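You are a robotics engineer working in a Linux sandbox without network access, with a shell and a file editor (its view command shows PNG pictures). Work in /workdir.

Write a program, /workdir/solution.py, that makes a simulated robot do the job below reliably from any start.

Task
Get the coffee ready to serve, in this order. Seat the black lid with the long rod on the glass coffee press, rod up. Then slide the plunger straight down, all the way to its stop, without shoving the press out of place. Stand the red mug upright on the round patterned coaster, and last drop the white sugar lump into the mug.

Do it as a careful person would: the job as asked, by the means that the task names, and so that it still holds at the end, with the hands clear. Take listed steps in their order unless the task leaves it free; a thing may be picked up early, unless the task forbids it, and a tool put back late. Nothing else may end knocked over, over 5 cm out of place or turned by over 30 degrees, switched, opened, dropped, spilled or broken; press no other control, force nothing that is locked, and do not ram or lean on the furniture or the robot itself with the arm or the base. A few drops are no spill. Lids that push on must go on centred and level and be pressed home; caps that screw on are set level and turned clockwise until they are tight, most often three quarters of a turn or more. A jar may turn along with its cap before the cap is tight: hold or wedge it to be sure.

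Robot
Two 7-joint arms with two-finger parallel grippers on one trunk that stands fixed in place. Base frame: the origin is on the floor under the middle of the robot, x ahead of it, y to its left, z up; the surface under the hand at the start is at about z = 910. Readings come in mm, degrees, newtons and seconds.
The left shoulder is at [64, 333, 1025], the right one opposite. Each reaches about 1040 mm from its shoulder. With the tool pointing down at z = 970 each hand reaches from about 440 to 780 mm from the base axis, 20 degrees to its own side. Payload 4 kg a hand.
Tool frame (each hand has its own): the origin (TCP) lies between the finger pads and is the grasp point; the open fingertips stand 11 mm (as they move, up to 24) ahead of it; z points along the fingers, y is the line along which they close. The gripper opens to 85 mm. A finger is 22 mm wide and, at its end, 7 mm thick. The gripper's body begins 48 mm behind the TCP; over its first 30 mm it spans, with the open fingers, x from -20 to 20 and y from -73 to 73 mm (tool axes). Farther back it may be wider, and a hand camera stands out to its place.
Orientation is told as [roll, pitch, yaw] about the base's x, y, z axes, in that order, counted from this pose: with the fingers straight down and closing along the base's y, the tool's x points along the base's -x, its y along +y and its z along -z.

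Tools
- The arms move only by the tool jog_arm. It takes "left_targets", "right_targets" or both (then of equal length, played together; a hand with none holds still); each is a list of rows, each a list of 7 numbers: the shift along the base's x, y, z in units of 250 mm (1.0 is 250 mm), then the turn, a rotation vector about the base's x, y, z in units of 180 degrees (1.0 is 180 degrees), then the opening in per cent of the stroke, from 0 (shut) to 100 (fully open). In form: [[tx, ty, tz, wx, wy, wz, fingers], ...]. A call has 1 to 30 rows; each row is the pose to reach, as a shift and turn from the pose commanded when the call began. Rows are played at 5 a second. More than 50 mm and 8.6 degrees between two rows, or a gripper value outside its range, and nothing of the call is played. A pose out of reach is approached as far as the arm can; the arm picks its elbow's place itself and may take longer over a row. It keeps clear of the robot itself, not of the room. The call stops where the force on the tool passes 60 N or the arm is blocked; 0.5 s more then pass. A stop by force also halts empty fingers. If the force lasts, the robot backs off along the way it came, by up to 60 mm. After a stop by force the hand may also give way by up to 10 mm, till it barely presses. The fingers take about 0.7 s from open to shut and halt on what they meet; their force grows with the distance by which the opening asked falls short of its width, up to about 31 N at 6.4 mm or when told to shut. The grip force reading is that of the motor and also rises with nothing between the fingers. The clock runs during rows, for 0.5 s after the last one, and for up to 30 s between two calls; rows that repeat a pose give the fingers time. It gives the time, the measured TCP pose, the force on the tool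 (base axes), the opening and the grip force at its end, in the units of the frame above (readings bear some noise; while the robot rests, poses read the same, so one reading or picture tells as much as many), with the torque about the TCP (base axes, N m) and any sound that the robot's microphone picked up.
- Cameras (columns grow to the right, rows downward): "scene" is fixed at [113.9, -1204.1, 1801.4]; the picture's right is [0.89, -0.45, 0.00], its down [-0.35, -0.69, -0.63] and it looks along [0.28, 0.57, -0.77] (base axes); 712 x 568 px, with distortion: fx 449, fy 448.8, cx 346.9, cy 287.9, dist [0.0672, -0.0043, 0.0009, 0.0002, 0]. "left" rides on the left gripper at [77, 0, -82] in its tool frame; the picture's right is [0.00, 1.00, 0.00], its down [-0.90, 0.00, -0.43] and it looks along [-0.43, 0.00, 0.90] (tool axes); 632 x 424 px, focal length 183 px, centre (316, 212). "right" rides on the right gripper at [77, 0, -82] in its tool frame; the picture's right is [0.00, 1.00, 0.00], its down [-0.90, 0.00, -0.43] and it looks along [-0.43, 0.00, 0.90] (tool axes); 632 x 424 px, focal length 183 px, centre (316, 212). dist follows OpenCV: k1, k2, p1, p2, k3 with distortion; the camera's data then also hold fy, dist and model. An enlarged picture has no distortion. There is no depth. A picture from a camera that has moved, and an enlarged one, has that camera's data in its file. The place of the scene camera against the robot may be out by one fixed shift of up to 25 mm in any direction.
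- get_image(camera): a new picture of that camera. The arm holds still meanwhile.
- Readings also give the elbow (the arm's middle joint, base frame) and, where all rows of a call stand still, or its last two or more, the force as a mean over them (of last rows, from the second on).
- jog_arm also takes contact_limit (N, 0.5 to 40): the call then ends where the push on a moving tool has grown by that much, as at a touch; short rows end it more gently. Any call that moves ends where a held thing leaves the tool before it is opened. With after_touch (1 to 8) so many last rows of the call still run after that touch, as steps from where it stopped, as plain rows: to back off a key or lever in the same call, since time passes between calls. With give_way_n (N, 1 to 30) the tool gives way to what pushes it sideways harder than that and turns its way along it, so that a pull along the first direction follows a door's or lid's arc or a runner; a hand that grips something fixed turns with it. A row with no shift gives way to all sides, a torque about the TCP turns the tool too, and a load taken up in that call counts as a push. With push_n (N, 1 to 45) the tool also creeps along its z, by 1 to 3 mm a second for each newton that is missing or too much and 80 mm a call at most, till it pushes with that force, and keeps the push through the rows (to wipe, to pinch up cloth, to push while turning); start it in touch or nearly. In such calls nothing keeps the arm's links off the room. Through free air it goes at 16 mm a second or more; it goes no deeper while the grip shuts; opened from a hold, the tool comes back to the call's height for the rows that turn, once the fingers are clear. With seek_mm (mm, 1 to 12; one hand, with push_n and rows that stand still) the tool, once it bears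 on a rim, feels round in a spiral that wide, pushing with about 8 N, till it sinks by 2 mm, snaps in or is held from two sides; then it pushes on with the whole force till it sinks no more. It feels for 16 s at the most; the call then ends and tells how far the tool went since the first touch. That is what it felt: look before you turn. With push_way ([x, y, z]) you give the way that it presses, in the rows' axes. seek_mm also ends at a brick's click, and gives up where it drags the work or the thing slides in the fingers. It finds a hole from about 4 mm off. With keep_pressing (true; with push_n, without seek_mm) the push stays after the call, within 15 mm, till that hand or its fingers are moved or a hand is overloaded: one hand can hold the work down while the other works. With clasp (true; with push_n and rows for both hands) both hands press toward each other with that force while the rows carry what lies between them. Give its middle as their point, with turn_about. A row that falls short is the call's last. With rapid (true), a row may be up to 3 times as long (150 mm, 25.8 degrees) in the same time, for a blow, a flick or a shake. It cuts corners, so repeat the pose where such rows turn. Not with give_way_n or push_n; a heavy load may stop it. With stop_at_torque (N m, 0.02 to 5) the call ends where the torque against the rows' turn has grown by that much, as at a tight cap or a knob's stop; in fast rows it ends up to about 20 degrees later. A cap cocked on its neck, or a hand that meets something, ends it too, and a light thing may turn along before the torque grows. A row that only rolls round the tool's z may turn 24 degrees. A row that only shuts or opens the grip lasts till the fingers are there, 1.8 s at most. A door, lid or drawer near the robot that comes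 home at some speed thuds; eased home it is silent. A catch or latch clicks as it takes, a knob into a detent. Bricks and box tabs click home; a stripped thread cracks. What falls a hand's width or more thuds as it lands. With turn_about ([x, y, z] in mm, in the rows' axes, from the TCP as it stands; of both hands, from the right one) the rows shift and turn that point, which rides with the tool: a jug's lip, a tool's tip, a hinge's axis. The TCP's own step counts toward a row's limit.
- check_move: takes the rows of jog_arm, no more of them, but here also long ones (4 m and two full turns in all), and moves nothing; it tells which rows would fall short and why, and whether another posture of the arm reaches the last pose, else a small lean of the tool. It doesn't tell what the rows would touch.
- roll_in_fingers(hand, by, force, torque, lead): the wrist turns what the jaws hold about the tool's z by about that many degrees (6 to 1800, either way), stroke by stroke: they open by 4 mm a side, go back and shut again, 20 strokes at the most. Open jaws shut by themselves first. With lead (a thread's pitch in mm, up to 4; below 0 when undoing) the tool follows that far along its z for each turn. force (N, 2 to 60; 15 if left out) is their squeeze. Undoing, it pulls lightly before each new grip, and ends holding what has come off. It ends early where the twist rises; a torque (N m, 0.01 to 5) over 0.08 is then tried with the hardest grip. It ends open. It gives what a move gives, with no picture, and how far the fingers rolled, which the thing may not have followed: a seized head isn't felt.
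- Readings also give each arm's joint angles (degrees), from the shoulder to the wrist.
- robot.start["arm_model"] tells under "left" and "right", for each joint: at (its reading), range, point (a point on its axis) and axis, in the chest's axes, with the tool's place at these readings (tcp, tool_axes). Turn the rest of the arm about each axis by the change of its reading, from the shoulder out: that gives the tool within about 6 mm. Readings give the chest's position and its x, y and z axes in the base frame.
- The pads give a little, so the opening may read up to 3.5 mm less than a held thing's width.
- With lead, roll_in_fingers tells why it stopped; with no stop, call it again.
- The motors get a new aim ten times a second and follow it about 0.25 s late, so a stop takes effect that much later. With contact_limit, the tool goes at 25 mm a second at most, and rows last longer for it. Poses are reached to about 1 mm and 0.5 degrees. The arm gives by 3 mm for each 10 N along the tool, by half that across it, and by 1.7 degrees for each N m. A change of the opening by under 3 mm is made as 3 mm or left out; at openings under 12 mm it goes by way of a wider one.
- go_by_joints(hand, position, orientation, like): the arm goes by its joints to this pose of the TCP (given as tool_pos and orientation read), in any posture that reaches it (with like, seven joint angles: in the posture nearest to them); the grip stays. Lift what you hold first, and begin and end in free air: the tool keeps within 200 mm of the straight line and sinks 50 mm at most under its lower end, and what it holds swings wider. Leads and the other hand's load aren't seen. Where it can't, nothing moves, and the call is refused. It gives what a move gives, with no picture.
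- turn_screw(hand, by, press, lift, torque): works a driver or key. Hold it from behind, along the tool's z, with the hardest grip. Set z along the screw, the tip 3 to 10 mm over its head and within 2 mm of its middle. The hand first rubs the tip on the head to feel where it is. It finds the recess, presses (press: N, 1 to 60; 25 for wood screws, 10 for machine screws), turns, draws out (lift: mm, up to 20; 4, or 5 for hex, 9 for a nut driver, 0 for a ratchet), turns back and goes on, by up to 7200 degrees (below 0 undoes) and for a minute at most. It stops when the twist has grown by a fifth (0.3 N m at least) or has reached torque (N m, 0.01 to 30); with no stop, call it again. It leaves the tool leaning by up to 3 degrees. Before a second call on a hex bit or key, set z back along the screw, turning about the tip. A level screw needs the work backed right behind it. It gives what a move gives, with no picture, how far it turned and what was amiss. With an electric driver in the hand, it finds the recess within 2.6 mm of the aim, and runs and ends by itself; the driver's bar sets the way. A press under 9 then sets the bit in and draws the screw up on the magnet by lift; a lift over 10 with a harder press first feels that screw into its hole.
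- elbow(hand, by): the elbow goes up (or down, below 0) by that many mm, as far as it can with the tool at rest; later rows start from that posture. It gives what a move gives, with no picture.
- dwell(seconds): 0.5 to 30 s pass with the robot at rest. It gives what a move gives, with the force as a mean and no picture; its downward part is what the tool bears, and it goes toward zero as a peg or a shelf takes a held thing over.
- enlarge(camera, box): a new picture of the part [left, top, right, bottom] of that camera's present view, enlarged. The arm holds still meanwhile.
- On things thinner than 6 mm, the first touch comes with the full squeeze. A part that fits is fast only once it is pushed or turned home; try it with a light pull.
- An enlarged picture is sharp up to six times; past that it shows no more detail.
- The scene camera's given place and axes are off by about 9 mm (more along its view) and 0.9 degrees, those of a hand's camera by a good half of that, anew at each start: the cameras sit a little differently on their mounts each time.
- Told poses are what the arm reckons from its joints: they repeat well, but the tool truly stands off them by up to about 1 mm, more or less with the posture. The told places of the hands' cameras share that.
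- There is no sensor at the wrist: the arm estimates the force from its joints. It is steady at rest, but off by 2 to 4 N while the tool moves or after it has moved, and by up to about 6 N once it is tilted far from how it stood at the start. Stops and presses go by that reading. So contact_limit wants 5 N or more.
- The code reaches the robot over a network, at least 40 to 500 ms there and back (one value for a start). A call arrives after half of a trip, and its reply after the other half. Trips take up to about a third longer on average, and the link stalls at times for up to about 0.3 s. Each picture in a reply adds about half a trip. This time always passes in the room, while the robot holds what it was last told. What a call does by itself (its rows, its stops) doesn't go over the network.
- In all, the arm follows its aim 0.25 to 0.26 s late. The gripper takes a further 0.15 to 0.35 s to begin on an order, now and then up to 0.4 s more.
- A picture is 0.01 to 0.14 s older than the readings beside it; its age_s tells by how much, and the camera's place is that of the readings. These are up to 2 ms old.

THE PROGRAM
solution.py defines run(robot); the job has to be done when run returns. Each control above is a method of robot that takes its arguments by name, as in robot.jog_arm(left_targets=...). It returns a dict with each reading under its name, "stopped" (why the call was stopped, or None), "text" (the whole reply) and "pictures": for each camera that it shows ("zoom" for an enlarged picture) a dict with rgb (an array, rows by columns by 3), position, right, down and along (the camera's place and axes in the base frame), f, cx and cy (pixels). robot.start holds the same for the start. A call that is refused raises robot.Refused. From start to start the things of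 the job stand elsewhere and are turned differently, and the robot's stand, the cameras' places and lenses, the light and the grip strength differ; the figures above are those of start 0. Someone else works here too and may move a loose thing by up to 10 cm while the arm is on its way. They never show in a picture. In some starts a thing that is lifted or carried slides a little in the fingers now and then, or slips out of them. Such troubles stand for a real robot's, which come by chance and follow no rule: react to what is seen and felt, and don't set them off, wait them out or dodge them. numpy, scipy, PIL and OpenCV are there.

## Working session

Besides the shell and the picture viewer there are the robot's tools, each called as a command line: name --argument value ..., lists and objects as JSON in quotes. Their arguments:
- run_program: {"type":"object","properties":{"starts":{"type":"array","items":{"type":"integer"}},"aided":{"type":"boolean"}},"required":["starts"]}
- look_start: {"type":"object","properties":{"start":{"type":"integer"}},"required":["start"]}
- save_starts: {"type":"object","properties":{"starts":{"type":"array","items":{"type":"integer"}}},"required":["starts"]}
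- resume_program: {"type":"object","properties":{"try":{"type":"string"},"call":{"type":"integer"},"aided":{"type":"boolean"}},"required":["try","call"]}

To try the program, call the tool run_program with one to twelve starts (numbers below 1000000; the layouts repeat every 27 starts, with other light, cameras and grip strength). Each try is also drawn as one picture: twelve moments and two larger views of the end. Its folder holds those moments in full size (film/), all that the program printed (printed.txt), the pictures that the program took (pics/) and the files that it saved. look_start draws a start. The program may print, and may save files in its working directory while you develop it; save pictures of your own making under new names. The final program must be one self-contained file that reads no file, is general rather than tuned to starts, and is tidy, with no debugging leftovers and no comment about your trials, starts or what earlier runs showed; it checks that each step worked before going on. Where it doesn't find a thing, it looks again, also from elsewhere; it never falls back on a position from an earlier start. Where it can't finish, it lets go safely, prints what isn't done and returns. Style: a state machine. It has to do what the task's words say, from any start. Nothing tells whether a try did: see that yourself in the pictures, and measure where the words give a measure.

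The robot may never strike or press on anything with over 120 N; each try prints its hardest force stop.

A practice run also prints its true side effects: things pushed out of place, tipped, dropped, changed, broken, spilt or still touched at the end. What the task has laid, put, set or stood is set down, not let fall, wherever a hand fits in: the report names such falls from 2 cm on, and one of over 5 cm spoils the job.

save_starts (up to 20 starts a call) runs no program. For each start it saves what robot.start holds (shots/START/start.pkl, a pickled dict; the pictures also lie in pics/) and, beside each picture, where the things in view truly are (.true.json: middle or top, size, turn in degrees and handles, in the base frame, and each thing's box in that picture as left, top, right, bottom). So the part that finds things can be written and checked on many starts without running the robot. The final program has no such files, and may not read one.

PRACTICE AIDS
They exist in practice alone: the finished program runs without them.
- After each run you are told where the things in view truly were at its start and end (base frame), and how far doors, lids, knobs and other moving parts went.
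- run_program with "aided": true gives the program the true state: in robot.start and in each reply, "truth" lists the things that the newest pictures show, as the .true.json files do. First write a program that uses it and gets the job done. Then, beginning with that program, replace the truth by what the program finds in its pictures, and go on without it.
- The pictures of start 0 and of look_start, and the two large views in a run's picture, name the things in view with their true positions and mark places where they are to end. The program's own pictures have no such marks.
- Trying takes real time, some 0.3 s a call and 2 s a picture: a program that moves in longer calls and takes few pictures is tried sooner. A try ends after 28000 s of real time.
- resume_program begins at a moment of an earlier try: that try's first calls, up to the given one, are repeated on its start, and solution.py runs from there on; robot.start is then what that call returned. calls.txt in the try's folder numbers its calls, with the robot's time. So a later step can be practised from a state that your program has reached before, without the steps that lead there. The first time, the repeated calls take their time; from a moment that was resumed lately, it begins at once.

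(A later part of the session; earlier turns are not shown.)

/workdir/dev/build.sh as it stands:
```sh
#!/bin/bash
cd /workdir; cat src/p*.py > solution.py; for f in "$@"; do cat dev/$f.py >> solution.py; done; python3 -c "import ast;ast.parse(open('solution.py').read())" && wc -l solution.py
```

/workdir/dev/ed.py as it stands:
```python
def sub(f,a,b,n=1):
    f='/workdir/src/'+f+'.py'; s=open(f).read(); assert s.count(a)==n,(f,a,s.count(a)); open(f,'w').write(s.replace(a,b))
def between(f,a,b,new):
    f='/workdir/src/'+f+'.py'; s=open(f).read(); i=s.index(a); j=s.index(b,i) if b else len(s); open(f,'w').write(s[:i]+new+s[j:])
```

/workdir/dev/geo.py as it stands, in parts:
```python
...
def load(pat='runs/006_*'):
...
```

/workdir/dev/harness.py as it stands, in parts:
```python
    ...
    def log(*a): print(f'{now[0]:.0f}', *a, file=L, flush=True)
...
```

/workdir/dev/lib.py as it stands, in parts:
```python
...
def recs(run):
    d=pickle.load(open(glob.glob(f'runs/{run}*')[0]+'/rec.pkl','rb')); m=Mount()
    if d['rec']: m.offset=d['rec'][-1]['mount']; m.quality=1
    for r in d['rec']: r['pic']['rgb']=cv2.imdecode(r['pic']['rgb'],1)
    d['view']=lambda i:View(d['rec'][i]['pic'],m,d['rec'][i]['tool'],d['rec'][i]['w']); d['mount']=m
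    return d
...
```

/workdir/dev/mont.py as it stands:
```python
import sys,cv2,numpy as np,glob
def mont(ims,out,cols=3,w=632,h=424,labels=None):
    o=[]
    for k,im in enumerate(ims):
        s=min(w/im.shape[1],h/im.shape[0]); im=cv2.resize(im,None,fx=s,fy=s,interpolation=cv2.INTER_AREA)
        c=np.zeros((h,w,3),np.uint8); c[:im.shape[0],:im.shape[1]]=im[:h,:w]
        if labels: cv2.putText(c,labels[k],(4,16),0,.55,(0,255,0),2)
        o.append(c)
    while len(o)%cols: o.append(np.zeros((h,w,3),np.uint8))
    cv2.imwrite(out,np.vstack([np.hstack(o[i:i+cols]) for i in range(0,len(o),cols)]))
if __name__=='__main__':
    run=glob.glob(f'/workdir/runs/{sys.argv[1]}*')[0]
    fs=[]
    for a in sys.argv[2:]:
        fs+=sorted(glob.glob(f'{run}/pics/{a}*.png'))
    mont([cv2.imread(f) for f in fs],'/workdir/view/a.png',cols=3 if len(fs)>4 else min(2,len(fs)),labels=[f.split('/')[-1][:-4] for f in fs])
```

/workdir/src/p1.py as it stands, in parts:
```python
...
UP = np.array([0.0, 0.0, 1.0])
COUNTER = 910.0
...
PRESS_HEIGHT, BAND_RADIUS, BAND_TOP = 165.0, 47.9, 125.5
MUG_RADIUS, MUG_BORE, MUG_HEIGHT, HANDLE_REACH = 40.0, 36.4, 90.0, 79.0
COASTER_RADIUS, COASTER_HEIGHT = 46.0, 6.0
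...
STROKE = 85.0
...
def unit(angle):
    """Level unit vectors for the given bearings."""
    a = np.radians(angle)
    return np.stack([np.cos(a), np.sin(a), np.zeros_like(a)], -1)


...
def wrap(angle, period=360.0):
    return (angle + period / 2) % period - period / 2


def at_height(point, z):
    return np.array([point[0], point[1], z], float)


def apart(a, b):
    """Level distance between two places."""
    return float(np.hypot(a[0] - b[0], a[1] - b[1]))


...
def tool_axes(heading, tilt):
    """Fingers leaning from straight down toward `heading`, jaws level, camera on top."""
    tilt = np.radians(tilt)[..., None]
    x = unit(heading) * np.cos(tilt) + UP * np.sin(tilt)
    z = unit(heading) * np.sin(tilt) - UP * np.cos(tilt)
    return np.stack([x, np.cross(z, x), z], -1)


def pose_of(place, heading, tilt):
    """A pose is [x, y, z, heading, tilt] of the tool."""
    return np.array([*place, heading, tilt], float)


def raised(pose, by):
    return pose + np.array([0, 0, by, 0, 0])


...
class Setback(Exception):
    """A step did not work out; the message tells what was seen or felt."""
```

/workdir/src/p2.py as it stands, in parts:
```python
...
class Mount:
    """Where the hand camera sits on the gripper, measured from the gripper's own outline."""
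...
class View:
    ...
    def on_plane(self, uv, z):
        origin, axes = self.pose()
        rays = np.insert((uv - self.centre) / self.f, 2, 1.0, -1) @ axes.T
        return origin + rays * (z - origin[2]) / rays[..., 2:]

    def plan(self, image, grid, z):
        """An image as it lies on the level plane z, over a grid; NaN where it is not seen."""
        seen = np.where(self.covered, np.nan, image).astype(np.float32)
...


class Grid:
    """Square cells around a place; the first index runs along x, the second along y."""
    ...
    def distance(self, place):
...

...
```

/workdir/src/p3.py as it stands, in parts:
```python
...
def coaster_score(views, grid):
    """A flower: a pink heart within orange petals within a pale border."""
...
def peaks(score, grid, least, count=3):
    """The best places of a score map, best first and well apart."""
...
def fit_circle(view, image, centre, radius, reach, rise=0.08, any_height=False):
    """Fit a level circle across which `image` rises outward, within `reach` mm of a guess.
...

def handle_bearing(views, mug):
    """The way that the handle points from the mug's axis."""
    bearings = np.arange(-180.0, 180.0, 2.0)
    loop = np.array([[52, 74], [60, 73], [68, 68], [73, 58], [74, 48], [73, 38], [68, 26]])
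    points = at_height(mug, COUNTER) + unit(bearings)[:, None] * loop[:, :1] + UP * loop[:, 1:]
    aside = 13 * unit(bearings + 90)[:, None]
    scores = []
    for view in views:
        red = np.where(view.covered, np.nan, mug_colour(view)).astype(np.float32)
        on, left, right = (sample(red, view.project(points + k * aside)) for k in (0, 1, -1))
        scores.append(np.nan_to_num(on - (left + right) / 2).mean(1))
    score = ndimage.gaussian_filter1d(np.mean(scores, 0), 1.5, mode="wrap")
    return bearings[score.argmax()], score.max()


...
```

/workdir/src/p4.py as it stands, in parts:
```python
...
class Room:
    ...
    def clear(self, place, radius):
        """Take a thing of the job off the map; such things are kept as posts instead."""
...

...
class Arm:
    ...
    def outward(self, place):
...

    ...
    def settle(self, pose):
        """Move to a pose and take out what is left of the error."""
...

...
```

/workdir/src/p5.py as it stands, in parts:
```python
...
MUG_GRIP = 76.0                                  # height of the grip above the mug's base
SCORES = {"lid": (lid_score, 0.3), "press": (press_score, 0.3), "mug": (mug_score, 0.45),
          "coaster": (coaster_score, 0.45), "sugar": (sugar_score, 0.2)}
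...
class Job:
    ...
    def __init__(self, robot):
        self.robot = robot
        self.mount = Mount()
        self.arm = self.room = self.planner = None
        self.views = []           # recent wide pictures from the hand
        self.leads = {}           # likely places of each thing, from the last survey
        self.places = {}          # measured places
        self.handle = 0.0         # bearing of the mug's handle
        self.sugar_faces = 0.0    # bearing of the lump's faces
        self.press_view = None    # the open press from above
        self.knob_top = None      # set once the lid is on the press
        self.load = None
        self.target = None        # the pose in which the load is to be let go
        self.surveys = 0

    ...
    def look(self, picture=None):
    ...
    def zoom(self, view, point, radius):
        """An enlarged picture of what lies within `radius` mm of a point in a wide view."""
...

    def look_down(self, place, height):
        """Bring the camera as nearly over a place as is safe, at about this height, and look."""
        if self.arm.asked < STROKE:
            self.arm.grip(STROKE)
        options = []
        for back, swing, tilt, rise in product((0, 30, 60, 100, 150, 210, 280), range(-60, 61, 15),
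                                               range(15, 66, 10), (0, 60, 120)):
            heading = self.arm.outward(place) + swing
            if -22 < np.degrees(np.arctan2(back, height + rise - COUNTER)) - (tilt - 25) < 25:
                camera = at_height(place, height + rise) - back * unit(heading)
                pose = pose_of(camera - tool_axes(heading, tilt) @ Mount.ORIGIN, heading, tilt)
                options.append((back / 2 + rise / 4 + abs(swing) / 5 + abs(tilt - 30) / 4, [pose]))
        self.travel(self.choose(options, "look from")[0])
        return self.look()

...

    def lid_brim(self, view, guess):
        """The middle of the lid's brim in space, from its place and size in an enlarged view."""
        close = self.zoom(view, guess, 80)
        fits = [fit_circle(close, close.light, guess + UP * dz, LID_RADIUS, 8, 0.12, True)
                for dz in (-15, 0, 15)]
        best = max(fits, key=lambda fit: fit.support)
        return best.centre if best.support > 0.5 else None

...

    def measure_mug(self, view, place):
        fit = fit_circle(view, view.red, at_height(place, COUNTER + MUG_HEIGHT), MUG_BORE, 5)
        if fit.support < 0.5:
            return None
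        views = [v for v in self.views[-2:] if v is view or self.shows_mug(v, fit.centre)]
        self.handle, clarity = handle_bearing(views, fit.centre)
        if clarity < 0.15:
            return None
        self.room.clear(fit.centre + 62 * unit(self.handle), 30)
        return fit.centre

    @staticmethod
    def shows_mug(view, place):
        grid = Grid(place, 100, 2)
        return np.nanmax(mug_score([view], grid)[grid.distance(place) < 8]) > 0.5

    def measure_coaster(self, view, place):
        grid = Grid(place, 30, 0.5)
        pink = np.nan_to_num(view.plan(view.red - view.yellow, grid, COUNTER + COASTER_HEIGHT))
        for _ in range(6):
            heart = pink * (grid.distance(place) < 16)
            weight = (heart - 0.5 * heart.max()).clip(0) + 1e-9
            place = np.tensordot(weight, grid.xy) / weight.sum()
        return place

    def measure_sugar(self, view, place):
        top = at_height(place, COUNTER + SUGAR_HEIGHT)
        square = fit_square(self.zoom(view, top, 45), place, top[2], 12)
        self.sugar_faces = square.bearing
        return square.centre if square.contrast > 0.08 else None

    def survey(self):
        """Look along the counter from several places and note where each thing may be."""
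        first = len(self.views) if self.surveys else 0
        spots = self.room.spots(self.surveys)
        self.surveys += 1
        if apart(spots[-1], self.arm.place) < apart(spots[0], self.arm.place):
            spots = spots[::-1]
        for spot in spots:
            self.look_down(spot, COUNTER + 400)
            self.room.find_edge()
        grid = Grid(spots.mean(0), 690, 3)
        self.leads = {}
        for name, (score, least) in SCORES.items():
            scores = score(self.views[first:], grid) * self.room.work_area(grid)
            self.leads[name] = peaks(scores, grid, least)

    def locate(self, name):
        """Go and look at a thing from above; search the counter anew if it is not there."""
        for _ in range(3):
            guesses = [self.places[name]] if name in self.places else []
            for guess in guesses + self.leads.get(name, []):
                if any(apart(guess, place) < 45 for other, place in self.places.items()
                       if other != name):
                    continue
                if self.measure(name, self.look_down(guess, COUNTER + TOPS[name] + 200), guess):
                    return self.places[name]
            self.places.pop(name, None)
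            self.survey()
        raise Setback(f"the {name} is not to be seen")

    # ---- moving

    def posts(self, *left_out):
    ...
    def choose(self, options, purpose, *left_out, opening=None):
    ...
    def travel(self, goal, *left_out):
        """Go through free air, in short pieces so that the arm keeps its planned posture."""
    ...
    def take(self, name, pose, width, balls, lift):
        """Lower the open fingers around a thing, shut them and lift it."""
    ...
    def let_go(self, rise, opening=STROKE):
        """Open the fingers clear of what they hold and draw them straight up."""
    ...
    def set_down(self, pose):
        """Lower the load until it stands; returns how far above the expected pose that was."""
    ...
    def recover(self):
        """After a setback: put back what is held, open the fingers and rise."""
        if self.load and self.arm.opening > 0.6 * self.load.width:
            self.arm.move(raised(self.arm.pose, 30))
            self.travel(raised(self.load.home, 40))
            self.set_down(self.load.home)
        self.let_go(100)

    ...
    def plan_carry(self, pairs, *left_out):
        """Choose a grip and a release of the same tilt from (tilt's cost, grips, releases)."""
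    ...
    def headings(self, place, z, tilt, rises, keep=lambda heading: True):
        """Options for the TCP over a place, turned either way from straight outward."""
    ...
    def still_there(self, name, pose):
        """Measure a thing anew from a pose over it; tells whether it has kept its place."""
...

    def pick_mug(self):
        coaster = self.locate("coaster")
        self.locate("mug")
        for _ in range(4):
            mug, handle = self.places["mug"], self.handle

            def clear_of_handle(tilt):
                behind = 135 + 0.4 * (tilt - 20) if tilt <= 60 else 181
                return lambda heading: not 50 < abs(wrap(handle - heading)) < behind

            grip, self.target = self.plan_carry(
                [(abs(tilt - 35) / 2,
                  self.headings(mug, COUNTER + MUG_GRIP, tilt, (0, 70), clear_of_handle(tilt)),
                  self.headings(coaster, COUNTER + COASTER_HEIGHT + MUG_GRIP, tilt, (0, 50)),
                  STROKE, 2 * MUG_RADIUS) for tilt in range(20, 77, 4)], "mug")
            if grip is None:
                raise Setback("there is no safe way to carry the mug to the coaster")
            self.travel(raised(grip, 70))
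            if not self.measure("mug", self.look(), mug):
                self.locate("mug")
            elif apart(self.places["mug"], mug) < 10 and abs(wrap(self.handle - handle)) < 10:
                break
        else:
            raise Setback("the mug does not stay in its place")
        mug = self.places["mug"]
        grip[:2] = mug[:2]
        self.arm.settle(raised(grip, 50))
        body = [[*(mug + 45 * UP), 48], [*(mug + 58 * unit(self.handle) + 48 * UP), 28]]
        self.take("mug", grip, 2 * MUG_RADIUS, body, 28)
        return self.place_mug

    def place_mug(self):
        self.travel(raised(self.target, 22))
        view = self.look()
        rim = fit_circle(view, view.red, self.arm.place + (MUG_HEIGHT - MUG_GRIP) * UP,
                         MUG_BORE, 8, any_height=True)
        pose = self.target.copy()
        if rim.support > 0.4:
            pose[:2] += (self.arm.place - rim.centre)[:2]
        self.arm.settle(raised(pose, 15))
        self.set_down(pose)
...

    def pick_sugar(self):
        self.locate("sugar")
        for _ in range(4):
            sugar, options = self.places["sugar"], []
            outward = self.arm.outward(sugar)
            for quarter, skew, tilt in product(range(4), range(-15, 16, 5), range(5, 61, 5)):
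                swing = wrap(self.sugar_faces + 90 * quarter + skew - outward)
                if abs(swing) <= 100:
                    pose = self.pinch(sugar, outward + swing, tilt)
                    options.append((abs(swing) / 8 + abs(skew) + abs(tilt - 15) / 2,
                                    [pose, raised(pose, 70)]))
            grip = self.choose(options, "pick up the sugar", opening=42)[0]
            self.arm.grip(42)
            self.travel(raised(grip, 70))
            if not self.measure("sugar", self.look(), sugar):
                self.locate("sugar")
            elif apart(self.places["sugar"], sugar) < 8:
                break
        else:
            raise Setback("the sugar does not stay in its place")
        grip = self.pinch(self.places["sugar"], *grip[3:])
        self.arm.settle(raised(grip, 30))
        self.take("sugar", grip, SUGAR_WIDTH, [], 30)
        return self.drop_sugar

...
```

View /workdir/view/a.png

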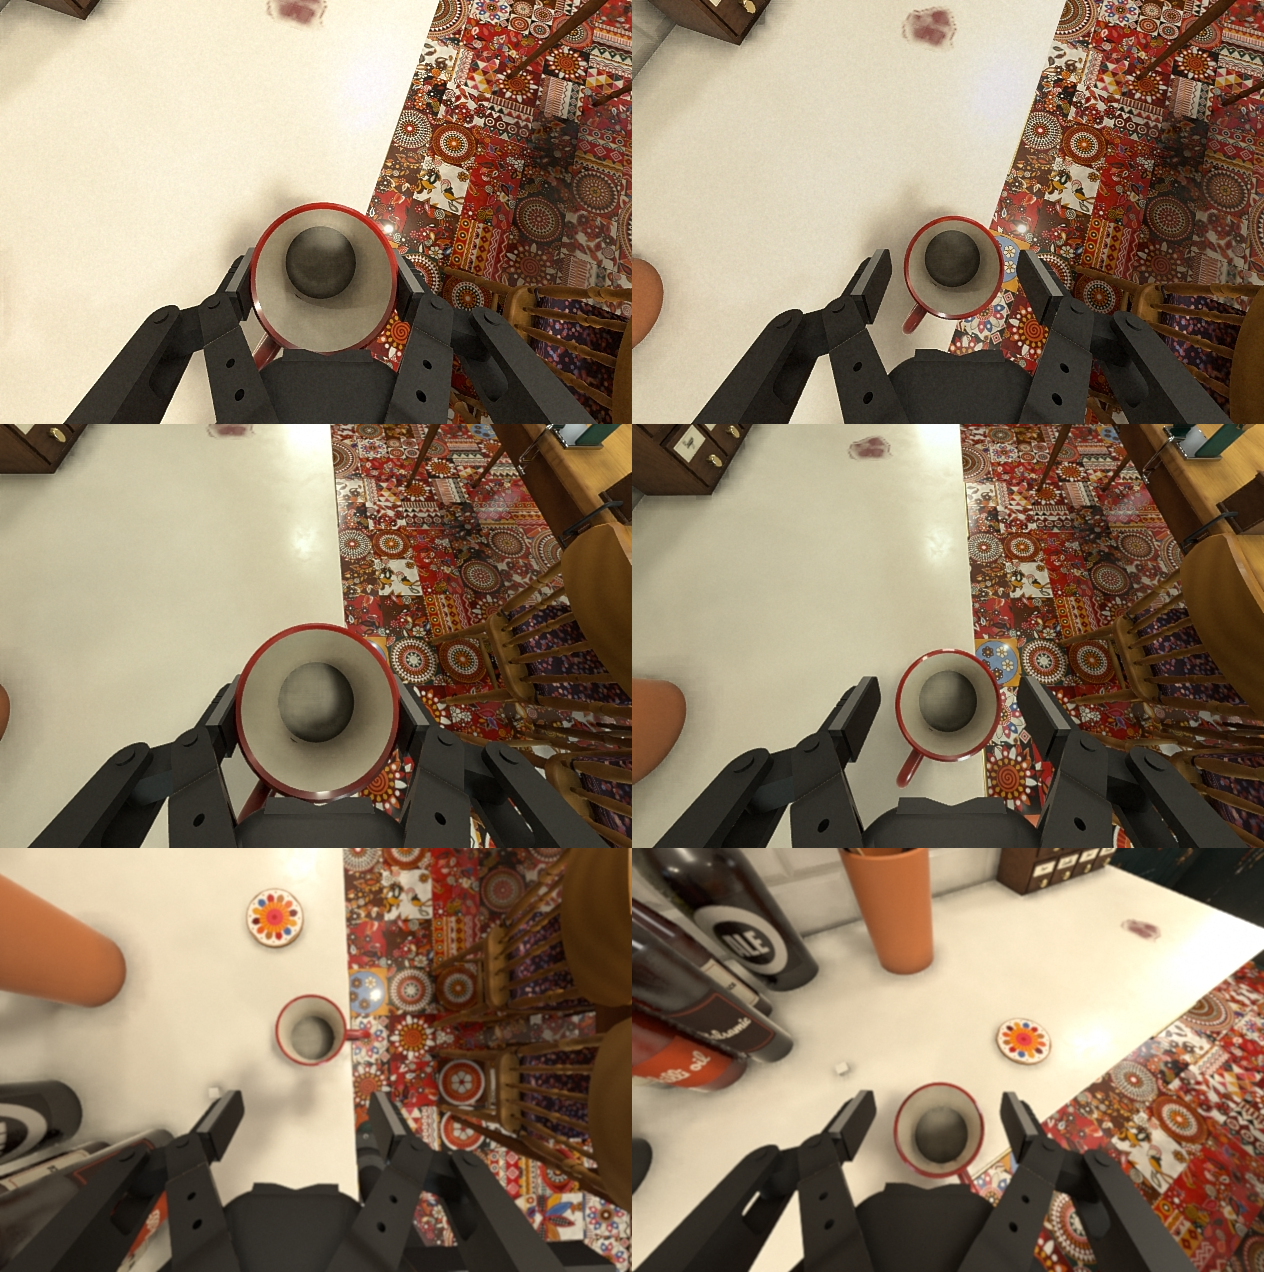

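```bash
cd /workdir && cat > /tmp/a.py <<'E'
exec(open('dev/lib.py').read())
rng=np.random.default_rng(0)
for run,ii in(('014_start0',(21,22,24,25,26,27)),('014_start1',(21,22,23,24)),('014_start3',(21,22,23,24))):
    d=recs(run)
    for i in ii:
        v=d['view'](i); T=d['rec'][i]['T']; top=T['mug']+[0,0,45]
        o=[]
        for k in (0,.2,.4):
            im=v.red-k*np.log(v.light.clip(0,1)+.1)
            f=fit_circle(v,im,top+[3,-3,4],MUG_BORE,7,0.08,True); o.append(f'{(f.centre-top).round(1)} {f.support:.2f}')
        print(run,i,*o,sep=' | ')
E
python3 /tmp/a.py
```

```text
014_start0 | 21 | [0.4 0.3 3.3] 0.93 | [0.4 0.3 3.7] 0.88 | [0.4 0.4 3.9] 0.83
014_start0 | 22 | [0.5 0.4 3.1] 0.96 | [0.6 0.4 3.2] 0.96 | [0.6 0.4 3.2] 0.95
014_start0 | 24 | [1.  1.8 3.8] 0.96 | [1.1 2.  4.2] 0.94 | [1.2 2.1 4.5] 0.93
014_start0 | 25 | [-0.1  0.4  3.1] 0.99 | [-0.1  0.4  3.2] 0.99 | [-0.1  0.4  3.2] 0.98
014_start0 | 26 | [1.4 0.2 1.9] 0.97 | [1.4 0.2 1.9] 0.97 | [1.4 0.2 1.9] 0.97
014_start0 | 27 | [0.8 0.6 3. ] 0.97 | [0.8 0.6 3.1] 0.97 | [0.8 0.6 3.1] 0.96
014_start1 | 21 | [-1.   0.4  3. ] 0.97 | [-0.9  0.4  3.3] 0.96 | [-0.9  0.4  3.4] 0.95
014_start1 | 22 | [-0.8  0.1  3. ] 0.97 | [-0.8  0.1  3.1] 0.97 | [-0.8  0.1  3.2] 0.96
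014_start1 | 23 | [-0.9 -0.3  1.3] 1.00 | [-0.8 -0.4  1.3] 1.00 | [-0.8 -0.3  1.3] 1.00
014_start1 | 24 | [0.1 0.  2.8] 0.97 | [0.2 0.  2.8] 0.97 | [0.2 0.  2.8] 0.97
014_start3 | 21 | [-0.  -0.5  3.5] 0.99 | [-0.2 -0.5  4. ] 0.99 | [-0.2 -0.5  4.2] 0.99
014_start3 | 22 | [-0.2 -0.6  4.1] 1.00 | [-0.2 -0.6  4.2] 1.00 | [-0.2 -0.5  4.2] 1.00
014_start3 | 23 | [ 0.4 -0.1  3.5] 0.99 | [ 0.4 -0.1  3.9] 0.99 | [ 0.4 -0.   4.2] 0.99
014_start3 | 24 | [-0.1 -0.7  4.5] 1.00 | [-0.1 -0.6  4.5] 1.00 | [-0.1 -0.6  4.5] 0.99
```

```bash
cd /workdir && python3 - <<'E'
exec(open('dev/ed.py').read())
sub('p1','40.0, 36.4, 90.0','40.0, 37.1, 90.0')
between('p5','    def look_down(','    def lid_brim(','''    def look_down(self, place, height, aside=0):
        """Bring the camera over a place, or `aside` short of it, as nearly as is safe, and look."""
        if self.arm.asked < STROKE:
            self.arm.grip(STROKE)
        options = []
        for back, swing, tilt, rise in product((0, 30, 60, 100, 150, 210, 280), range(-60, 61, 15),
                                               range(15, 66, 10), (0, 60, 120)):
            heading = self.arm.outward(place) + swing
            slant = np.degrees(np.arctan2(back, height + rise - COUNTER))
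            if back >= aside and -22 < slant - (tilt - 25) < 25:
                camera = at_height(place, height + rise) - back * unit(heading)
                pose = pose_of(camera - tool_axes(heading, tilt) @ Mount.ORIGIN, heading, tilt)
                options.append((back / 2 + rise / 4 + abs(swing) / 5 + abs(tilt - 30) / 4, [pose]))
        self.travel(self.choose(options, "look from")[0])
        return self.look()

    def measure(self, name, view, guess):
        """Find a thing exactly in a view from above, up to 130 mm from the guess."""
        score, least = (band_score, 0.4) if name == "press" else SCORES[name]
        grid = Grid(guess, 240, 2)
        scores = score([view], grid) * (grid.distance(guess) < 130)
        for place in peaks(scores, grid, least) + [guess] * (name in self.places):
            place = getattr(self, "measure_" + name)(view, place)
            if place is not None:
                self.places[name] = at_height(place, COUNTER)
                self.leads.pop(name, None)
                self.room.clear(place, {"lid": 66, "sugar": 25}.get(name, 58))
                return True
        return False

''')
between('p5','    def measure_mug(','    def measure_sugar(','''    @staticmethod
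    def mug_rim(view, guess):
        """The middle of the mug's rim in space."""
        fit = fit_circle(view, view.red, guess, MUG_BORE, 8, any_height=True)
        return fit.centre if fit.support > 0.7 else None

    def measure_mug(self, view, place):
        rim = self.mug_rim(view, at_height(place, COUNTER + MUG_HEIGHT + COASTER_HEIGHT / 2))
        if rim is None or not -5 < rim[2] - COUNTER - MUG_HEIGHT < COASTER_HEIGHT + 5:
            return None
        views = [v for v in self.views[-2:] if v is view or self.shows_mug(v, rim)]
        self.handle, clarity = handle_bearing(views, rim - MUG_HEIGHT * UP)
        self.mug_base = rim[2] - MUG_HEIGHT
        if clarity < 0.15:
            return None
        self.room.clear(rim + 62 * unit(self.handle), 30)
        return rim

    def shows_mug(self, view, rim):
        seen = self.mug_rim(view, rim)
        return seen is not None and apart(seen, rim) < 4

    def measure_coaster(self, view, place):
        grid = Grid(place, 50, 0.5)
        pink = view.plan(view.red - view.yellow, grid, COUNTER + COASTER_HEIGHT)
        pink = np.nan_to_num(pink)
        for _ in range(6):
            heart = pink * (grid.distance(place) < 16)
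            weight = (heart - 0.5 * heart.max()).clip(0) + 1e-9
            place = np.tensordot(weight, grid.xy) / weight.sum()
        grid = Grid(place, 100, 2)
        score = np.nan_to_num(coaster_score([view], grid))[grid.distance(place) < 4]
        return place if score.max() > 0.3 else None

    def coaster_under_mug(self):
        """The middle of the covered coaster, from the near half of its brown edge."""
        mug = self.places["mug"]
        close = self.zoom(self.look_down(mug, COUNTER + 230, aside=140), mug, 70)
        pixels = np.indices(close.light.shape)[::-1].transpose(1, 2, 0)
        near = (close.on_plane(pixels, COUNTER) - mug) @ (close.pose()[0] - mug).clip(None, [999, 999, 0]) > 0
        fit = fit_circle(close, np.where(near, -close.yellow, np.nan), mug, COASTER_RADIUS, 8)
        print('under', fit)
        return fit.centre if fit.support > 0.5 else None

''')
sub('p3','''def handle_bearing(views, mug):
    """The way that the handle points from the mug's axis."""''','''def handle_bearing(views, base):
    """The way that the handle points from the axis of the mug that stands on `base`."""''')
sub('p3','points = at_height(mug, COUNTER) + unit','points = base + unit')
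between('p5','    def pick_mug(','    def pick_sugar(','''    def pick_mug(self):
        if "coaster" not in self.places:
            self.locate("coaster")
        self.locate("mug")
        for _ in range(4):
            mug, handle, coaster = self.places["mug"], self.handle, self.places["coaster"]

            def clear_of_handle(tilt):
                behind = 135 + 0.4 * (tilt - 20) if tilt <= 60 else 181
                return lambda heading: not 50 < abs(wrap(handle - heading)) < behind

            grip, _ = self.plan_carry(
                [(abs(tilt - 35) / 2,
                  self.headings(mug, self.mug_base + MUG_GRIP, tilt, (0, 70), clear_of_handle(tilt)),
                  self.headings(coaster, COUNTER + COASTER_HEIGHT + MUG_GRIP, tilt, (0, 50)),
                  STROKE, 2 * MUG_RADIUS) for tilt in range(20, 77, 4)], "mug")
            if grip is None:
                raise Setback("there is no safe way to carry the mug to the coaster")
            if self.still_there("mug", raised(grip, 70)) and abs(wrap(self.handle - handle)) < 10:
                break
        else:
            raise Setback("the mug does not stay in its place")
        mug = at_height(self.places["mug"], self.mug_base)
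        grip[:3] = mug + MUG_GRIP * UP
        self.arm.settle(raised(grip, 50))
        body = [[*(mug + 45 * UP), 48], [*(mug + 58 * unit(self.handle) + 48 * UP), 28]]
        self.take("mug", grip, 2 * MUG_RADIUS, body, COUNTER + MUG_GRIP + 24 - grip[2])
        return self.place_mug

    def sight_coaster(self):
        """With the mug in the hand, stop short of the coaster and measure it past the rim."""
        tilt, low = self.load.home[4], COUNTER + MUG_GRIP + 24
        ahead, _, above = tool_axes(0.0, tilt) @ Mount.ORIGIN
        hidden = ahead + (MUG_RADIUS - ahead) * (above + 94) / (above - MUG_HEIGHT + MUG_GRIP)
        for extra in (60, 130, 200):
            coaster, options = self.places["coaster"], []
            for swing, side in product(range(-80, 81, 10), range(-45, 46, 15)):
                heading = self.arm.outward(coaster) + swing
                place = at_height(coaster, low) - (hidden + extra) * unit(heading + side)
                options.append((abs(swing) / 6 + abs(side) / 4 + apart(place, self.arm.place) / 10,
                                [pose_of(place, heading, tilt)]))
            self.travel(self.choose(options, "see the coaster from")[0])
            if self.measure("coaster", self.look(), coaster):
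                return self.places["coaster"]
        del self.places["coaster"]
        raise Setback("the coaster is no longer in sight")

    def place_mug(self):
        coaster = self.sight_coaster()
        pose = self.choose(self.headings(coaster, COUNTER + COASTER_HEIGHT + MUG_GRIP,
                                         self.load.home[4], (0, 50)), "set the mug down")[0]
        self.travel(raised(pose, 18))
        rim = self.mug_rim(self.look(), self.arm.place + (MUG_HEIGHT - MUG_GRIP) * UP)
        if rim is None:
            raise Setback("the mug is not seen upright in the fingers")
        pose[:3] = coaster + (COASTER_HEIGHT + MUG_HEIGHT) * UP + self.arm.place - rim
        self.arm.settle(raised(pose, 12))
        self.set_down(pose)
        self.places["mug"] = coaster
        self.let_go(55)
        if not self.measure("mug", self.look(), coaster):
            raise Setback("the mug is not seen upright on the coaster")
        print('base', self.mug_base)
        self.coaster_under_mug()
        return self.pick_sugar

''')
sub('p5','''        self.handle = 0.0         # bearing of the mug's handle
''','''        self.handle = 0.0         # bearing of the mug's handle
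        self.mug_base = COUNTER   # height on which the mug stands
''')
sub('p5','''        if self.load and self.arm.opening > 0.6 * self.load.width:
''','''        lost = "left the tool" in (self.arm.reply.get("stopped") or "")
        if self.load and not lost and self.arm.opening > 0.6 * self.load.width:
''')
E
dev/build.sh harness
```

```text
1330 solution.py
```

run_program --starts '[0,1,3]' --aided true

```text
start 0: the program ran to its end; ended at 416 s after 254 calls; force stops 1, the hardest at 63 N; side effects: none; picture: runs/015_start0/film.png
truly, at the start (base frame, mm): cafetiere lid middle [360.0, -643.0, 930.0], turned -15.0 degrees; cafetiere middle [527.0, -271.0, 992.0], turned 60.0 degrees; cafetiere plunger middle [360.0, -643.0, 1002.0], slid to 0.5 (shut 0.0, open 130.0); mug middle [466.0, -874.0, 955.0], turned 55.0 degrees; coaster middle [325.0, -995.0, 913.0], turned -62.0 degrees; sugar lump middle [306.0, -744.0, 916.0], turned 172.0 degrees; pepper mill head middle [638.0, -242.0, 1144.0], turned to 0.0 degrees (shut 0.0, open 360.0); spice jar middle [600.0, -193.0, 952.0], turned -90.0 degrees; pepper mill middle [638.0, -242.0, 1012.0], turned -90.0 degrees; radio volume knob middle [736.0, -201.0, 1206.0], turned to 0.0 degrees (shut 0.0, open 140.0); radio tuning knob middle [736.0, -263.0, 1206.0], turned to 0.0 degrees (shut 0.0, open 180.0); vinegar bottle middle [600.0, -502.0, 1042.0], turned -90.0 degrees; oil bottle middle [600.0, -427.0, 1005.0], turned -90.0 degrees
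truly, at the end (base frame, mm): cafetiere lid middle [516.0, -292.0, 1083.0], turned 48.0 degrees; cafetiere middle [527.0, -271.0, 992.0], turned 60.0 degrees; cafetiere plunger middle [516.0, -292.0, 1026.0], slid to 130.0 (shut 0.0, open 130.0); mug middle [333.0, -980.0, 961.0], turned 67.0 degrees; coaster middle [325.0, -995.0, 913.0], turned -62.0 degrees; sugar lump middle [327.0, -1010.0, 930.0], turned -173.0 degrees; cooking spoon middle [715.0, -819.0, 1051.0], turned -90.0 degrees; cooking spoon middle [676.0, -767.0, 1053.0], turned 92.0 degrees; utensil crock middle [700.0, -792.0, 995.0], turned -90.0 degrees; pan drawer middle [494.0, -712.0, 777.0], slid to 0.0 (shut 0.0, open 400.0)
truly, parts that move: cafetiere plunger slides from 0 (shut) to 130 (open) mm: 0.5 at the start, 0.5 to 130 on the way, 130 at the end; pepper mill head turns from 0 (shut) to 360 (open) degrees: 0 at the start, 0 to 0 on the way, 0 at the end; radio volume knob turns from 0 (shut) to 140 (open) degrees: 0 at the start, 0 to 0 on the way, 0 at the end; radio tuning knob turns from 0 (shut) to 180 (open) degrees: 0 at the start, 0 to 0 on the way, 0 at the end; pan drawer slides from 0 (shut) to 400 (open) mm: 0 at the start, 0 to 0 on the way, 0 at the end; narrow drawer slides from 0 (shut) to 400 (open) mm: 0 at the start, 0 to 0 on the way, 0 at the end; baking drawer slides from 0 (shut) to 400 (open) mm: 0 at the start, 0 to 0 on the way, 0 at the end
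seat_lid: the lid does not go into the glass
base 915.8853500973797
under Circle(centre=array([ 325.4, -996.1,  910. ]), support=np.float64(0.8688524590163934))
Done

start 1: the program ran to its end; ended at 240 s after 153 calls; force stops 0; side effects: none; picture: runs/015_start1/film.png
truly, at the start (base frame, mm): cafetiere lid middle [457.0, 365.0, 930.0], turned 50.0 degrees; cafetiere middle [321.0, 527.0, 992.0], turned 150.0 degrees; cafetiere plunger middle [457.0, 365.0, 1002.0], slid to 0.5 (shut 0.0, open 130.0); mug middle [888.0, 451.0, 955.0], turned 146.0 degrees; coaster middle [873.0, 319.0, 913.0], turned 91.0 degrees; sugar lump middle [669.0, 424.0, 916.0], turned 114.0 degrees; pepper mill head middle [292.0, 638.0, 1144.0], turned to 0.0 degrees (shut 0.0, open 360.0); pepper mill middle [292.0, 638.0, 1012.0], turned 0.0 degrees; radio tuning knob middle [313.0, 736.0, 1206.0], turned to 0.0 degrees (shut 0.0, open 180.0); radio volume knob middle [251.0, 736.0, 1206.0], turned to 0.0 degrees (shut 0.0, open 140.0); spice jar middle [243.0, 600.0, 952.0], turned 0.0 degrees; spice jar middle [412.0, 630.0, 975.0], turned 0.0 degrees; oil bottle middle [477.0, 600.0, 1005.0], turned 0.0 degrees; radio middle [282.0, 780.0, 1235.0], turned 0.0 degrees; recipe tin lid middle [307.0, 785.0, 1098.0], turned 0.0 degrees; vinegar bottle middle [552.0, 600.0, 1042.0], turned 0.0 degrees
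truly, at the end (base frame, mm): cafetiere lid middle [342.0, 514.0, 1083.0], turned 149.0 degrees; cafetiere middle [321.0, 527.0, 992.0], turned 150.0 degrees; cafetiere plunger middle [342.0, 514.0, 1026.0], slid to 130.0 (shut 0.0, open 130.0); mug middle [857.0, 328.0, 961.0], turned 148.0 degrees; coaster middle [873.0, 319.0, 913.0], turned 91.0 degrees; sugar lump middle [885.0, 298.0, 928.0], turned -161.0 degrees; cooking spoon middle [817.0, 676.0, 1053.0], turned -178.0 degrees; pan drawer middle [762.0, 494.0, 777.0], slid to 0.0 (shut 0.0, open 400.0); cooking spoon middle [814.0, 701.0, 1049.0], turned 177.0 degrees; utensil crock middle [842.0, 700.0, 995.0], turned 0.0 degrees; cooking spoon middle [869.0, 715.0, 1051.0], turned 0.0 degrees; vinegar bottle middle [552.0, 600.0, 1042.0], turned 0.0 degrees
truly, parts that move: cafetiere plunger slides from 0 (shut) to 130 (open) mm: 0.5 at the start, 0.4 to 130 on the way, 130 at the end; pepper mill head turns from 0 (shut) to 360 (open) degrees: 0 at the start, 0 to 0 on the way, 0 at the end; radio tuning knob turns from 0 (shut) to 180 (open) degrees: 0 at the start, 0 to 0 on the way, 0 at the end; radio volume knob turns from 0 (shut) to 140 (open) degrees: 0 at the start, 0 to 0 on the way, 0 at the end; pan drawer slides from 0 (shut) to 400 (open) mm: 0 at the start, 0 to 0 on the way, 0 at the end; narrow drawer slides from 0 (shut) to 400 (open) mm: 0 at the start, 0 to 0 on the way, 0 at the end
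base 916.0162737237522
under Circle(centre=array([874.2, 318.6, 910. ]), support=np.float64(0.7931034482758621))
Done

start 3: the program ran to its end; ended at 429 s after 239 calls; force stops 0; side effects: none; picture: runs/015_start3/film.png
truly, at the start (base frame, mm): cafetiere lid middle [617.0, 368.0, 930.0], turned 168.0 degrees; cafetiere middle [371.0, 477.0, 992.0], turned 150.0 degrees; cafetiere plunger middle [617.0, 368.0, 1002.0], slid to 0.5 (shut 0.0, open 130.0); mug middle [763.0, 273.0, 955.0], turned -94.0 degrees; coaster middle [957.0, 343.0, 913.0], turned 130.0 degrees; sugar lump middle [685.0, 451.0, 916.0], turned 179.0 degrees; pepper mill head middle [342.0, 588.0, 1144.0], turned to 0.0 degrees (shut 0.0, open 360.0); pepper mill middle [342.0, 588.0, 1012.0], turned 0.0 degrees; radio tuning knob middle [363.0, 686.0, 1206.0], turned to 0.0 degrees (shut 0.0, open 180.0); radio volume knob middle [301.0, 686.0, 1206.0], turned to 0.0 degrees (shut 0.0, open 140.0); spice jar middle [293.0, 550.0, 952.0], turned 0.0 degrees; spice jar middle [462.0, 580.0, 975.0], turned 0.0 degrees; oil bottle middle [527.0, 550.0, 1005.0], turned 0.0 degrees; radio middle [332.0, 730.0, 1235.0], turned 0.0 degrees; vinegar bottle middle [602.0, 550.0, 1042.0], turned 0.0 degrees; recipe tin lid middle [357.0, 735.0, 1098.0], turned 0.0 degrees
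truly, at the end (base frame, mm): cafetiere lid middle [393.0, 466.0, 1083.0], turned -99.0 degrees; cafetiere middle [371.0, 477.0, 992.0], turned 150.0 degrees; cafetiere plunger middle [393.0, 466.0, 1026.0], slid to 130.0 (shut 0.0, open 130.0); mug middle [944.0, 336.0, 961.0], turned -153.0 degrees; coaster middle [958.0, 343.0, 913.0], turned 130.0 degrees; sugar lump middle [685.0, 451.0, 916.0], turned 179.0 degrees; pepper mill head middle [342.0, 588.0, 1144.0], turned to 0.0 degrees (shut 0.0, open 360.0); radio tuning knob middle [363.0, 686.0, 1206.0], turned to 0.0 degrees (shut 0.0, open 180.0); radio volume knob middle [301.0, 686.0, 1206.0], turned to 0.0 degrees (shut 0.0, open 140.0); pepper mill middle [342.0, 588.0, 1012.0], turned 0.0 degrees; radio middle [332.0, 730.0, 1235.0], turned 0.0 degrees; spice jar middle [293.0, 550.0, 952.0], turned 0.0 degrees; spice jar middle [462.0, 580.0, 975.0], turned 0.0 degrees; oil bottle middle [527.0, 550.0, 1005.0], turned 0.0 degrees; recipe tin lid middle [357.0, 735.0, 1098.0], turned 0.0 degrees; vinegar bottle middle [602.0, 550.0, 1042.0], turned 0.0 degrees
truly, parts that move: cafetiere plunger slides from 0 (shut) to 130 (open) mm: 0.5 at the start, 0.4 to 130 on the way, 130 at the end; pepper mill head turns from 0 (shut) to 360 (open) degrees: 0 at the start, 0 to 0 on the way, 0 at the end; radio tuning knob turns from 0 (shut) to 180 (open) degrees: 0 at the start, 0 to 0 on the way, 0 at the end; radio volume knob turns from 0 (shut) to 140 (open) degrees: 0 at the start, 0 to 0 on the way, 0 at the end; pan drawer slides from 0 (shut) to 400 (open) mm: 0 at the start, 0 to 0 on the way, 0 at the end; narrow drawer slides from 0 (shut) to 400 (open) mm: 0 at the start, 0 to 0 on the way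, 0 at the end
place_mug: the mug is not seen upright on the coaster
pick_mug: the mug is not to be seen
pick_mug: the mug is not to be seen
pick_mug: the mug is not to be seen
Not done
```

```bash
cd /workdir && sed -n '/== seat_lid/,/== pick_mug/p' runs/015_start0/log.txt | grep -v -E "route|pic " | cut -c1-150 | sed 's/ q \[[^]]*\]//' | head -130
```

```text
93 == seat_lid
96     jog [ 406.6 -537.2 1178.5] F [-2. -0. -1.] w 4.8  
100     jog [ 453.1 -432.7 1287.3] F [-3.  0. -1.] w 4.8  
101     jog [ 468.7 -396.8 1287.5] F [-2. -1.  0.] w 4.8  
104     jog [ 515.3 -292.5 1226.4] F [-2. -1. -1.] w 4.8  
105     jog [ 515.8 -293.  1227.5] F [-1. -0. -0.] w 4.8  
106     jog [ 514.8 -291.3 1227.3] F [-2. -0. -1.] w 4.8  
106 brim [ 514.7 -291.7 1117.1] err [0.7 0.3 2.1] lid-press [ -0.8   0.2 126. ]
109     jog [ 514.9 -292.2 1218.7] F [-2. -0. -1.] w 4.8  
110     jog [ 515.6 -292.1 1213. ] F [-3. -0.  0.] w 4.8  
112     jog [ 515.3 -291.8 1207.4] F [-2.  0. -2.] w 4.8  
114     jog [ 514.5 -291.9 1201.3] F [-2.  0.  7.] w 4.8 20 
117     jog [ 514.1 -292.2 1226.1] F [-2. -1. -2.] w 4.8  
117 brim [ 513.6 -291.9 1118.7] err [0.6 0.1 1.7] lid-press [ -1.8   0.2 128. ]
119     jog [ 516.9 -292.5 1216.6] F [-2. -0. -1.] w 4.8  
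121     jog [ 516.9 -291.6 1210.2] F [-3. -1. -1.] w 4.8  
123     jog [ 516.9 -292.4 1204.4] F [-3. -0. -1.] w 4.8  
125     jog [ 516.4 -292.2 1199.4] F [-3.  0.  6.] w 4.8 20 
127     jog [ 516.4 -291.8 1223.7] F [-3. -0. -2.] w 4.8  
127 brim [ 516.6 -291.5 1118. ] err [0.6 0.5 2. ] lid-press [  1.2   0.2 127. ]
130     jog [ 513.6 -292.4 1214.6] F [-2.  0. -1.] w 4.8  
132     jog [ 513.2 -291.5 1208.4] F [-2. -0. -0.] w 4.8  
134     jog [ 513.3 -292.2 1202.8] F [-2.  0. -1.] w 4.8  
136     jog [ 513.1 -292.6 1196.9] F [-1. -1.  7.] w 4.8 20 
138     jog [ 512.8 -292.3 1221.9] F [-3.  0. -1.] w 4.8  
138 brim [ 512.  -292.6 1119. ] err [0.  0.4 2. ] lid-press [ -2.8  -0.8 128. ]
141     jog [ 513.8 -290.3 1211.9] F [-3. -1. -0.] w 4.8  
143     jog [ 514.1 -290.3 1205.5] F [-2. -0.  1.] w 4.8  
144     jog [ 514.1 -290.6 1200.2] F [-2. -0.  0.] w 4.8  
147     jog [ 514.8 -290.9 1194.2] F [-1. -1.  7.] w 4.8 20 
149     jog [ 514.9 -290.4 1219.2] F [-2.  0. -3.] w 4.8  
149 brim [ 514.4 -290.5 1118.8] err [0.4 0.5 1.8] lid-press [ -0.8   1.2 128. ]
152     jog [ 515.8 -293.2 1209.1] F [-3. -0. -0.] w 4.8  
153     jog [ 515.5 -294.1 1202.8] F [-1. -1.  0.] w 4.8  
155     jog [ 516.4 -293.2 1198.1] F [-1. -1. -0.] w 4.8  
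157     jog [ 515.5 -293.  1191. ] F [-1.  2.  6.] w 4.8 20 
159     jog [ 515.6 -294.1 1217.5] F [-2.  0. -1.] w 4.8  
159 brim [ 515.6 -294.6 1120.5] err [0.6 0.4 2.5] lid-press [  0.2  -2.8 129. ]
162     jog [ 513.9 -293.5 1205.2] F [-3. -0. -1.] w 4.8  
164     jog [ 513.8 -293.5 1199.2] F [-2. -0. -0.] w 4.8  
165     jog [ 514.2 -293.7 1194.8] F [-2. -0.  0.] w 4.8  
168     jog [ 514.7 -292.4 1187.9] F [-1.  0.  7.] w 4.8 20 
170     jog [ 514.3 -293.2 1213. ] F [-2.  1. -1.] w 4.8  
170 brim [ 513.5 -293.9 1118.7] err [0.5 0.1 2.7] lid-press [ -1.8  -1.8 127. ]
173     jog [ 516.4 -290.4 1203.3] F [-2. -2. -2.] w 4.8  
174     jog [ 515.5 -290.1 1196.1] F [-1. -1.  0.] w 4.8  
176     jog [ 515.9 -290.4 1191.8] F [-2. -0. -1.] w 4.8  
179     jog [ 515.8 -291.1 1185.7] F [-3. -1.  7.] w 4.8 20 
181     jog [ 515.7 -290.7 1211.5] F [-2. -0. -1.] w 4.8  
181 SETBACK the lid does not go into the glass
181 == recover
182     jog [ 515.8 -290.6 1241.1] F [-2.  0. -1.] w 4.8  
185     jog [ 468.8 -396.6 1241.1] F [-2.  0. -1.] w 4.8  
187     jog [ 438.3 -467.2 1241.2] F [-2. -0. -0.] w 4.8  
189     jog [ 406.8 -537.6 1241. ] F [-2. -1. -1.] w 4.8  
191     jog [ 383.7 -590.5 1160.1] F [-2. -1. -1.] w 4.8  
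194     jog [ 360.4 -643.6 1079.6] F [-2. -0.  0.] w 4.8  
195     jog [ 359.7 -643.3 1079.4] F [-2. -0. -0.] w 4.5  
198     jog [ 360.3 -644.  1041.6] F [-2.  0.  0.] w 4.5 7 stopped in row 10 (right hand): the force on the tool chang
200     jog [ 360.3 -644.  1041.6] F [-2. -0.  0.] w 85.1  
203     jog [ 359.9 -643.6 1141.5] F [-1. -1. -2.] w 85.1  
203 == pick_lid
205     jog [ 323.3 -604.9 1121.6] F [-1. -0. -1.] w 85.1  
206     jog [ 323.3 -604.9 1121.6] F [-1. -0. -1.] w 85.1  
206 brim [ 353.7 -638.8  945.9] err [ 0.7 -0.8  1.9] lid-press [-161.8 -345.8  -45. ]
206 measure lid True [ 353.7 -638.8  910. ] err [ 0.7 -0.8]
210     jog [ 375.7 -501.7 1132.1] F [-1. -0. -1.] w 85.1  
212     jog [ 427.9 -398.5 1142.3] F [-1. -0. -0.] w 85.1  
213     go_ [ 427.6 -398.7 1143.3] F [-0. -1. -1.] w 85.1  
215     jog [ 479.6 -295.3 1153.4] F [-2.  1.  0.] w 85.1  
216     jog [ 480.6 -295.  1153.4] F [-2.  1. -1.] w 85.1  
218     jog [ 479.4 -295.6 1153.1] F [-2.  1. -0.] w 85.1  
218 measure press True [ 515.2 -292.3  910. ] err [ 0.5 -0.1]
220     jog [ 515.4 -292.1 1186.9] F [-2.  0. -0.] w 85.1  
221     jog [ 515.3 -291.8 1185.7] F [-2. -0. -0.] w 85.1  
221 measure press True [ 515.4 -292.1  910. ] err [0.6 0.1]
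224     jog [ 466.3 -396.2 1186.6] F [-2.  0.  1.] w 85.1  
227     jog [ 402.5 -534.8 1185.1] F [-3.  1. -1.] w 85.1  
228     go_ [ 402.5 -534.5 1185.1] F [-2. -0. -1.] w 85.1  
230     jog [ 352.8 -639.1 1133.3] F [-0. -1. -1.] w 85.1  
231     jog [ 354.4 -638.6 1133.3] F [-3. -0. -1.] w 85.1  
231 brim [ 353.6 -638.6  945.6] err [ 0.6 -0.6  1.6] lid-press [-161.8 -345.8  -45. ]
231 measure lid True [ 353.6 -638.6  910. ] err [ 0.6 -0.6]
234     jog [ 353.5 -639.  1118.2] F [-2. -0. -1.] w 85.1  
235     jog [ 353.7 -638.4 1073.5] F [-2. -1. -0.] w 85.1  
238     jog [ 353.9 -638.8 1033.3] F [-1. -2.  0.] w 85.1 8 
239     jog [ 353.  -638.5 1033.6] F [-2. -1. -0.] w 85.1  
242     jog [ 353.1 -638.4 1033.3] F [-2. -1. -0.] w 4.8  
244     jog [ 354.4 -638.6 1063.1] F [-4. -0. -1.] w 4.8  
244 == seat_lid
247     jog [ 402.2 -534.8 1172.8] F [-2. -1. -1.] w 4.8  
250     jog [ 450.6 -430.1 1280.5] F [-2. -0. -1.] w 4.8  
252     jog [ 467.5 -396.9 1281.6] F [-2. -2. -2.] w 4.8  
255     jog [ 514.7 -291.6 1220.6] F [-1. -0. -1.] w 4.8  
256     go_ [ 515.5 -292.6 1221.4] F [-1. -1. -1.] w 4.8  
257     jog [ 514.9 -292.1 1221.1] F [-1. -0. -1.] w 4.8  
257 brim [ 515.4 -292.5 1133.8] err [ 0.4 -0.5  1.8] lid-press [  0.2   0.2 143. ]
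261     jog [ 514.9 -292.  1195.6] F [-1. -1. -1.] w 4.8  
263     jog [ 515.9 -292.  1190.2] F [-1.  1. -1.] w 4.8  
264     jog [ 515.4 -291.8 1184.4] F [-2. -0. -1.] w 4.8  
267     jog [ 515.1 -291.5 1174.1] F [-1.  0. -1.] w 4.8 20 
268     jog [ 514.8 -292.  1169.4] F [-3.  1.  6.] w 4.8 12 
268 brim [ 516.4 -291.7 1082.2] err [0.4 0.3 2.2] lid-press [ 1.2  0.2 90. ]
272     jog [ 514.5 -292.  1169.1] F [-2.  1.  0.] w 85.1  
275     jog [ 515.4 -292.1 1263.9] F [-1.  0. -0.] w 85.1  
275 == plunge
275 brim [ 516.2 -291.6 1081.6] err [ 0.2 -0.6  1.6] lid-press [ 1.2  1.2 91. ]
277     jog [ 511.2 -292.6 1289.2] F [-3. -0. -1.] w 85.1  
278     jog [ 512.  -292.7 1290.4] F [-2. -0. -1.] w 85.1  
281     jog [ 512.  -293.1 1290.7] F [-2. -0. -2.] w 0.0  
281 TRUTH moved rod [ 516. -291. 1137.] -> [ 516. -291. 1042.]
288     jog [ 511.7 -292.8 1162.8] F [-3. -0.  6.] w 0.0 30 
288 TRUTH moved rod [ 516. -291. 1042.] -> [ 516. -291. 1026.]
291     jog [ 511.6 -293.  1146. ] F [-7. -0. 24.] w 0.0 20 
292     jog [ 511.6 -292.8 1145.8] F [-10.  -1.  42.] w 0.0 30 
294     jog [ 512.8 -294.  1146.4] F [-5. -0.  3.] w 0.0 40 stopped in row 4 (right hand): the force on the tool passe
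296     jog [ 512.1 -292.4 1204.7] F [-2.  0. -1.] w 0.0  
298     jog [ 512.1 -292.5 1204.5] F [-2.  0. -1.] w 85.1  
298 == pick_mug
```

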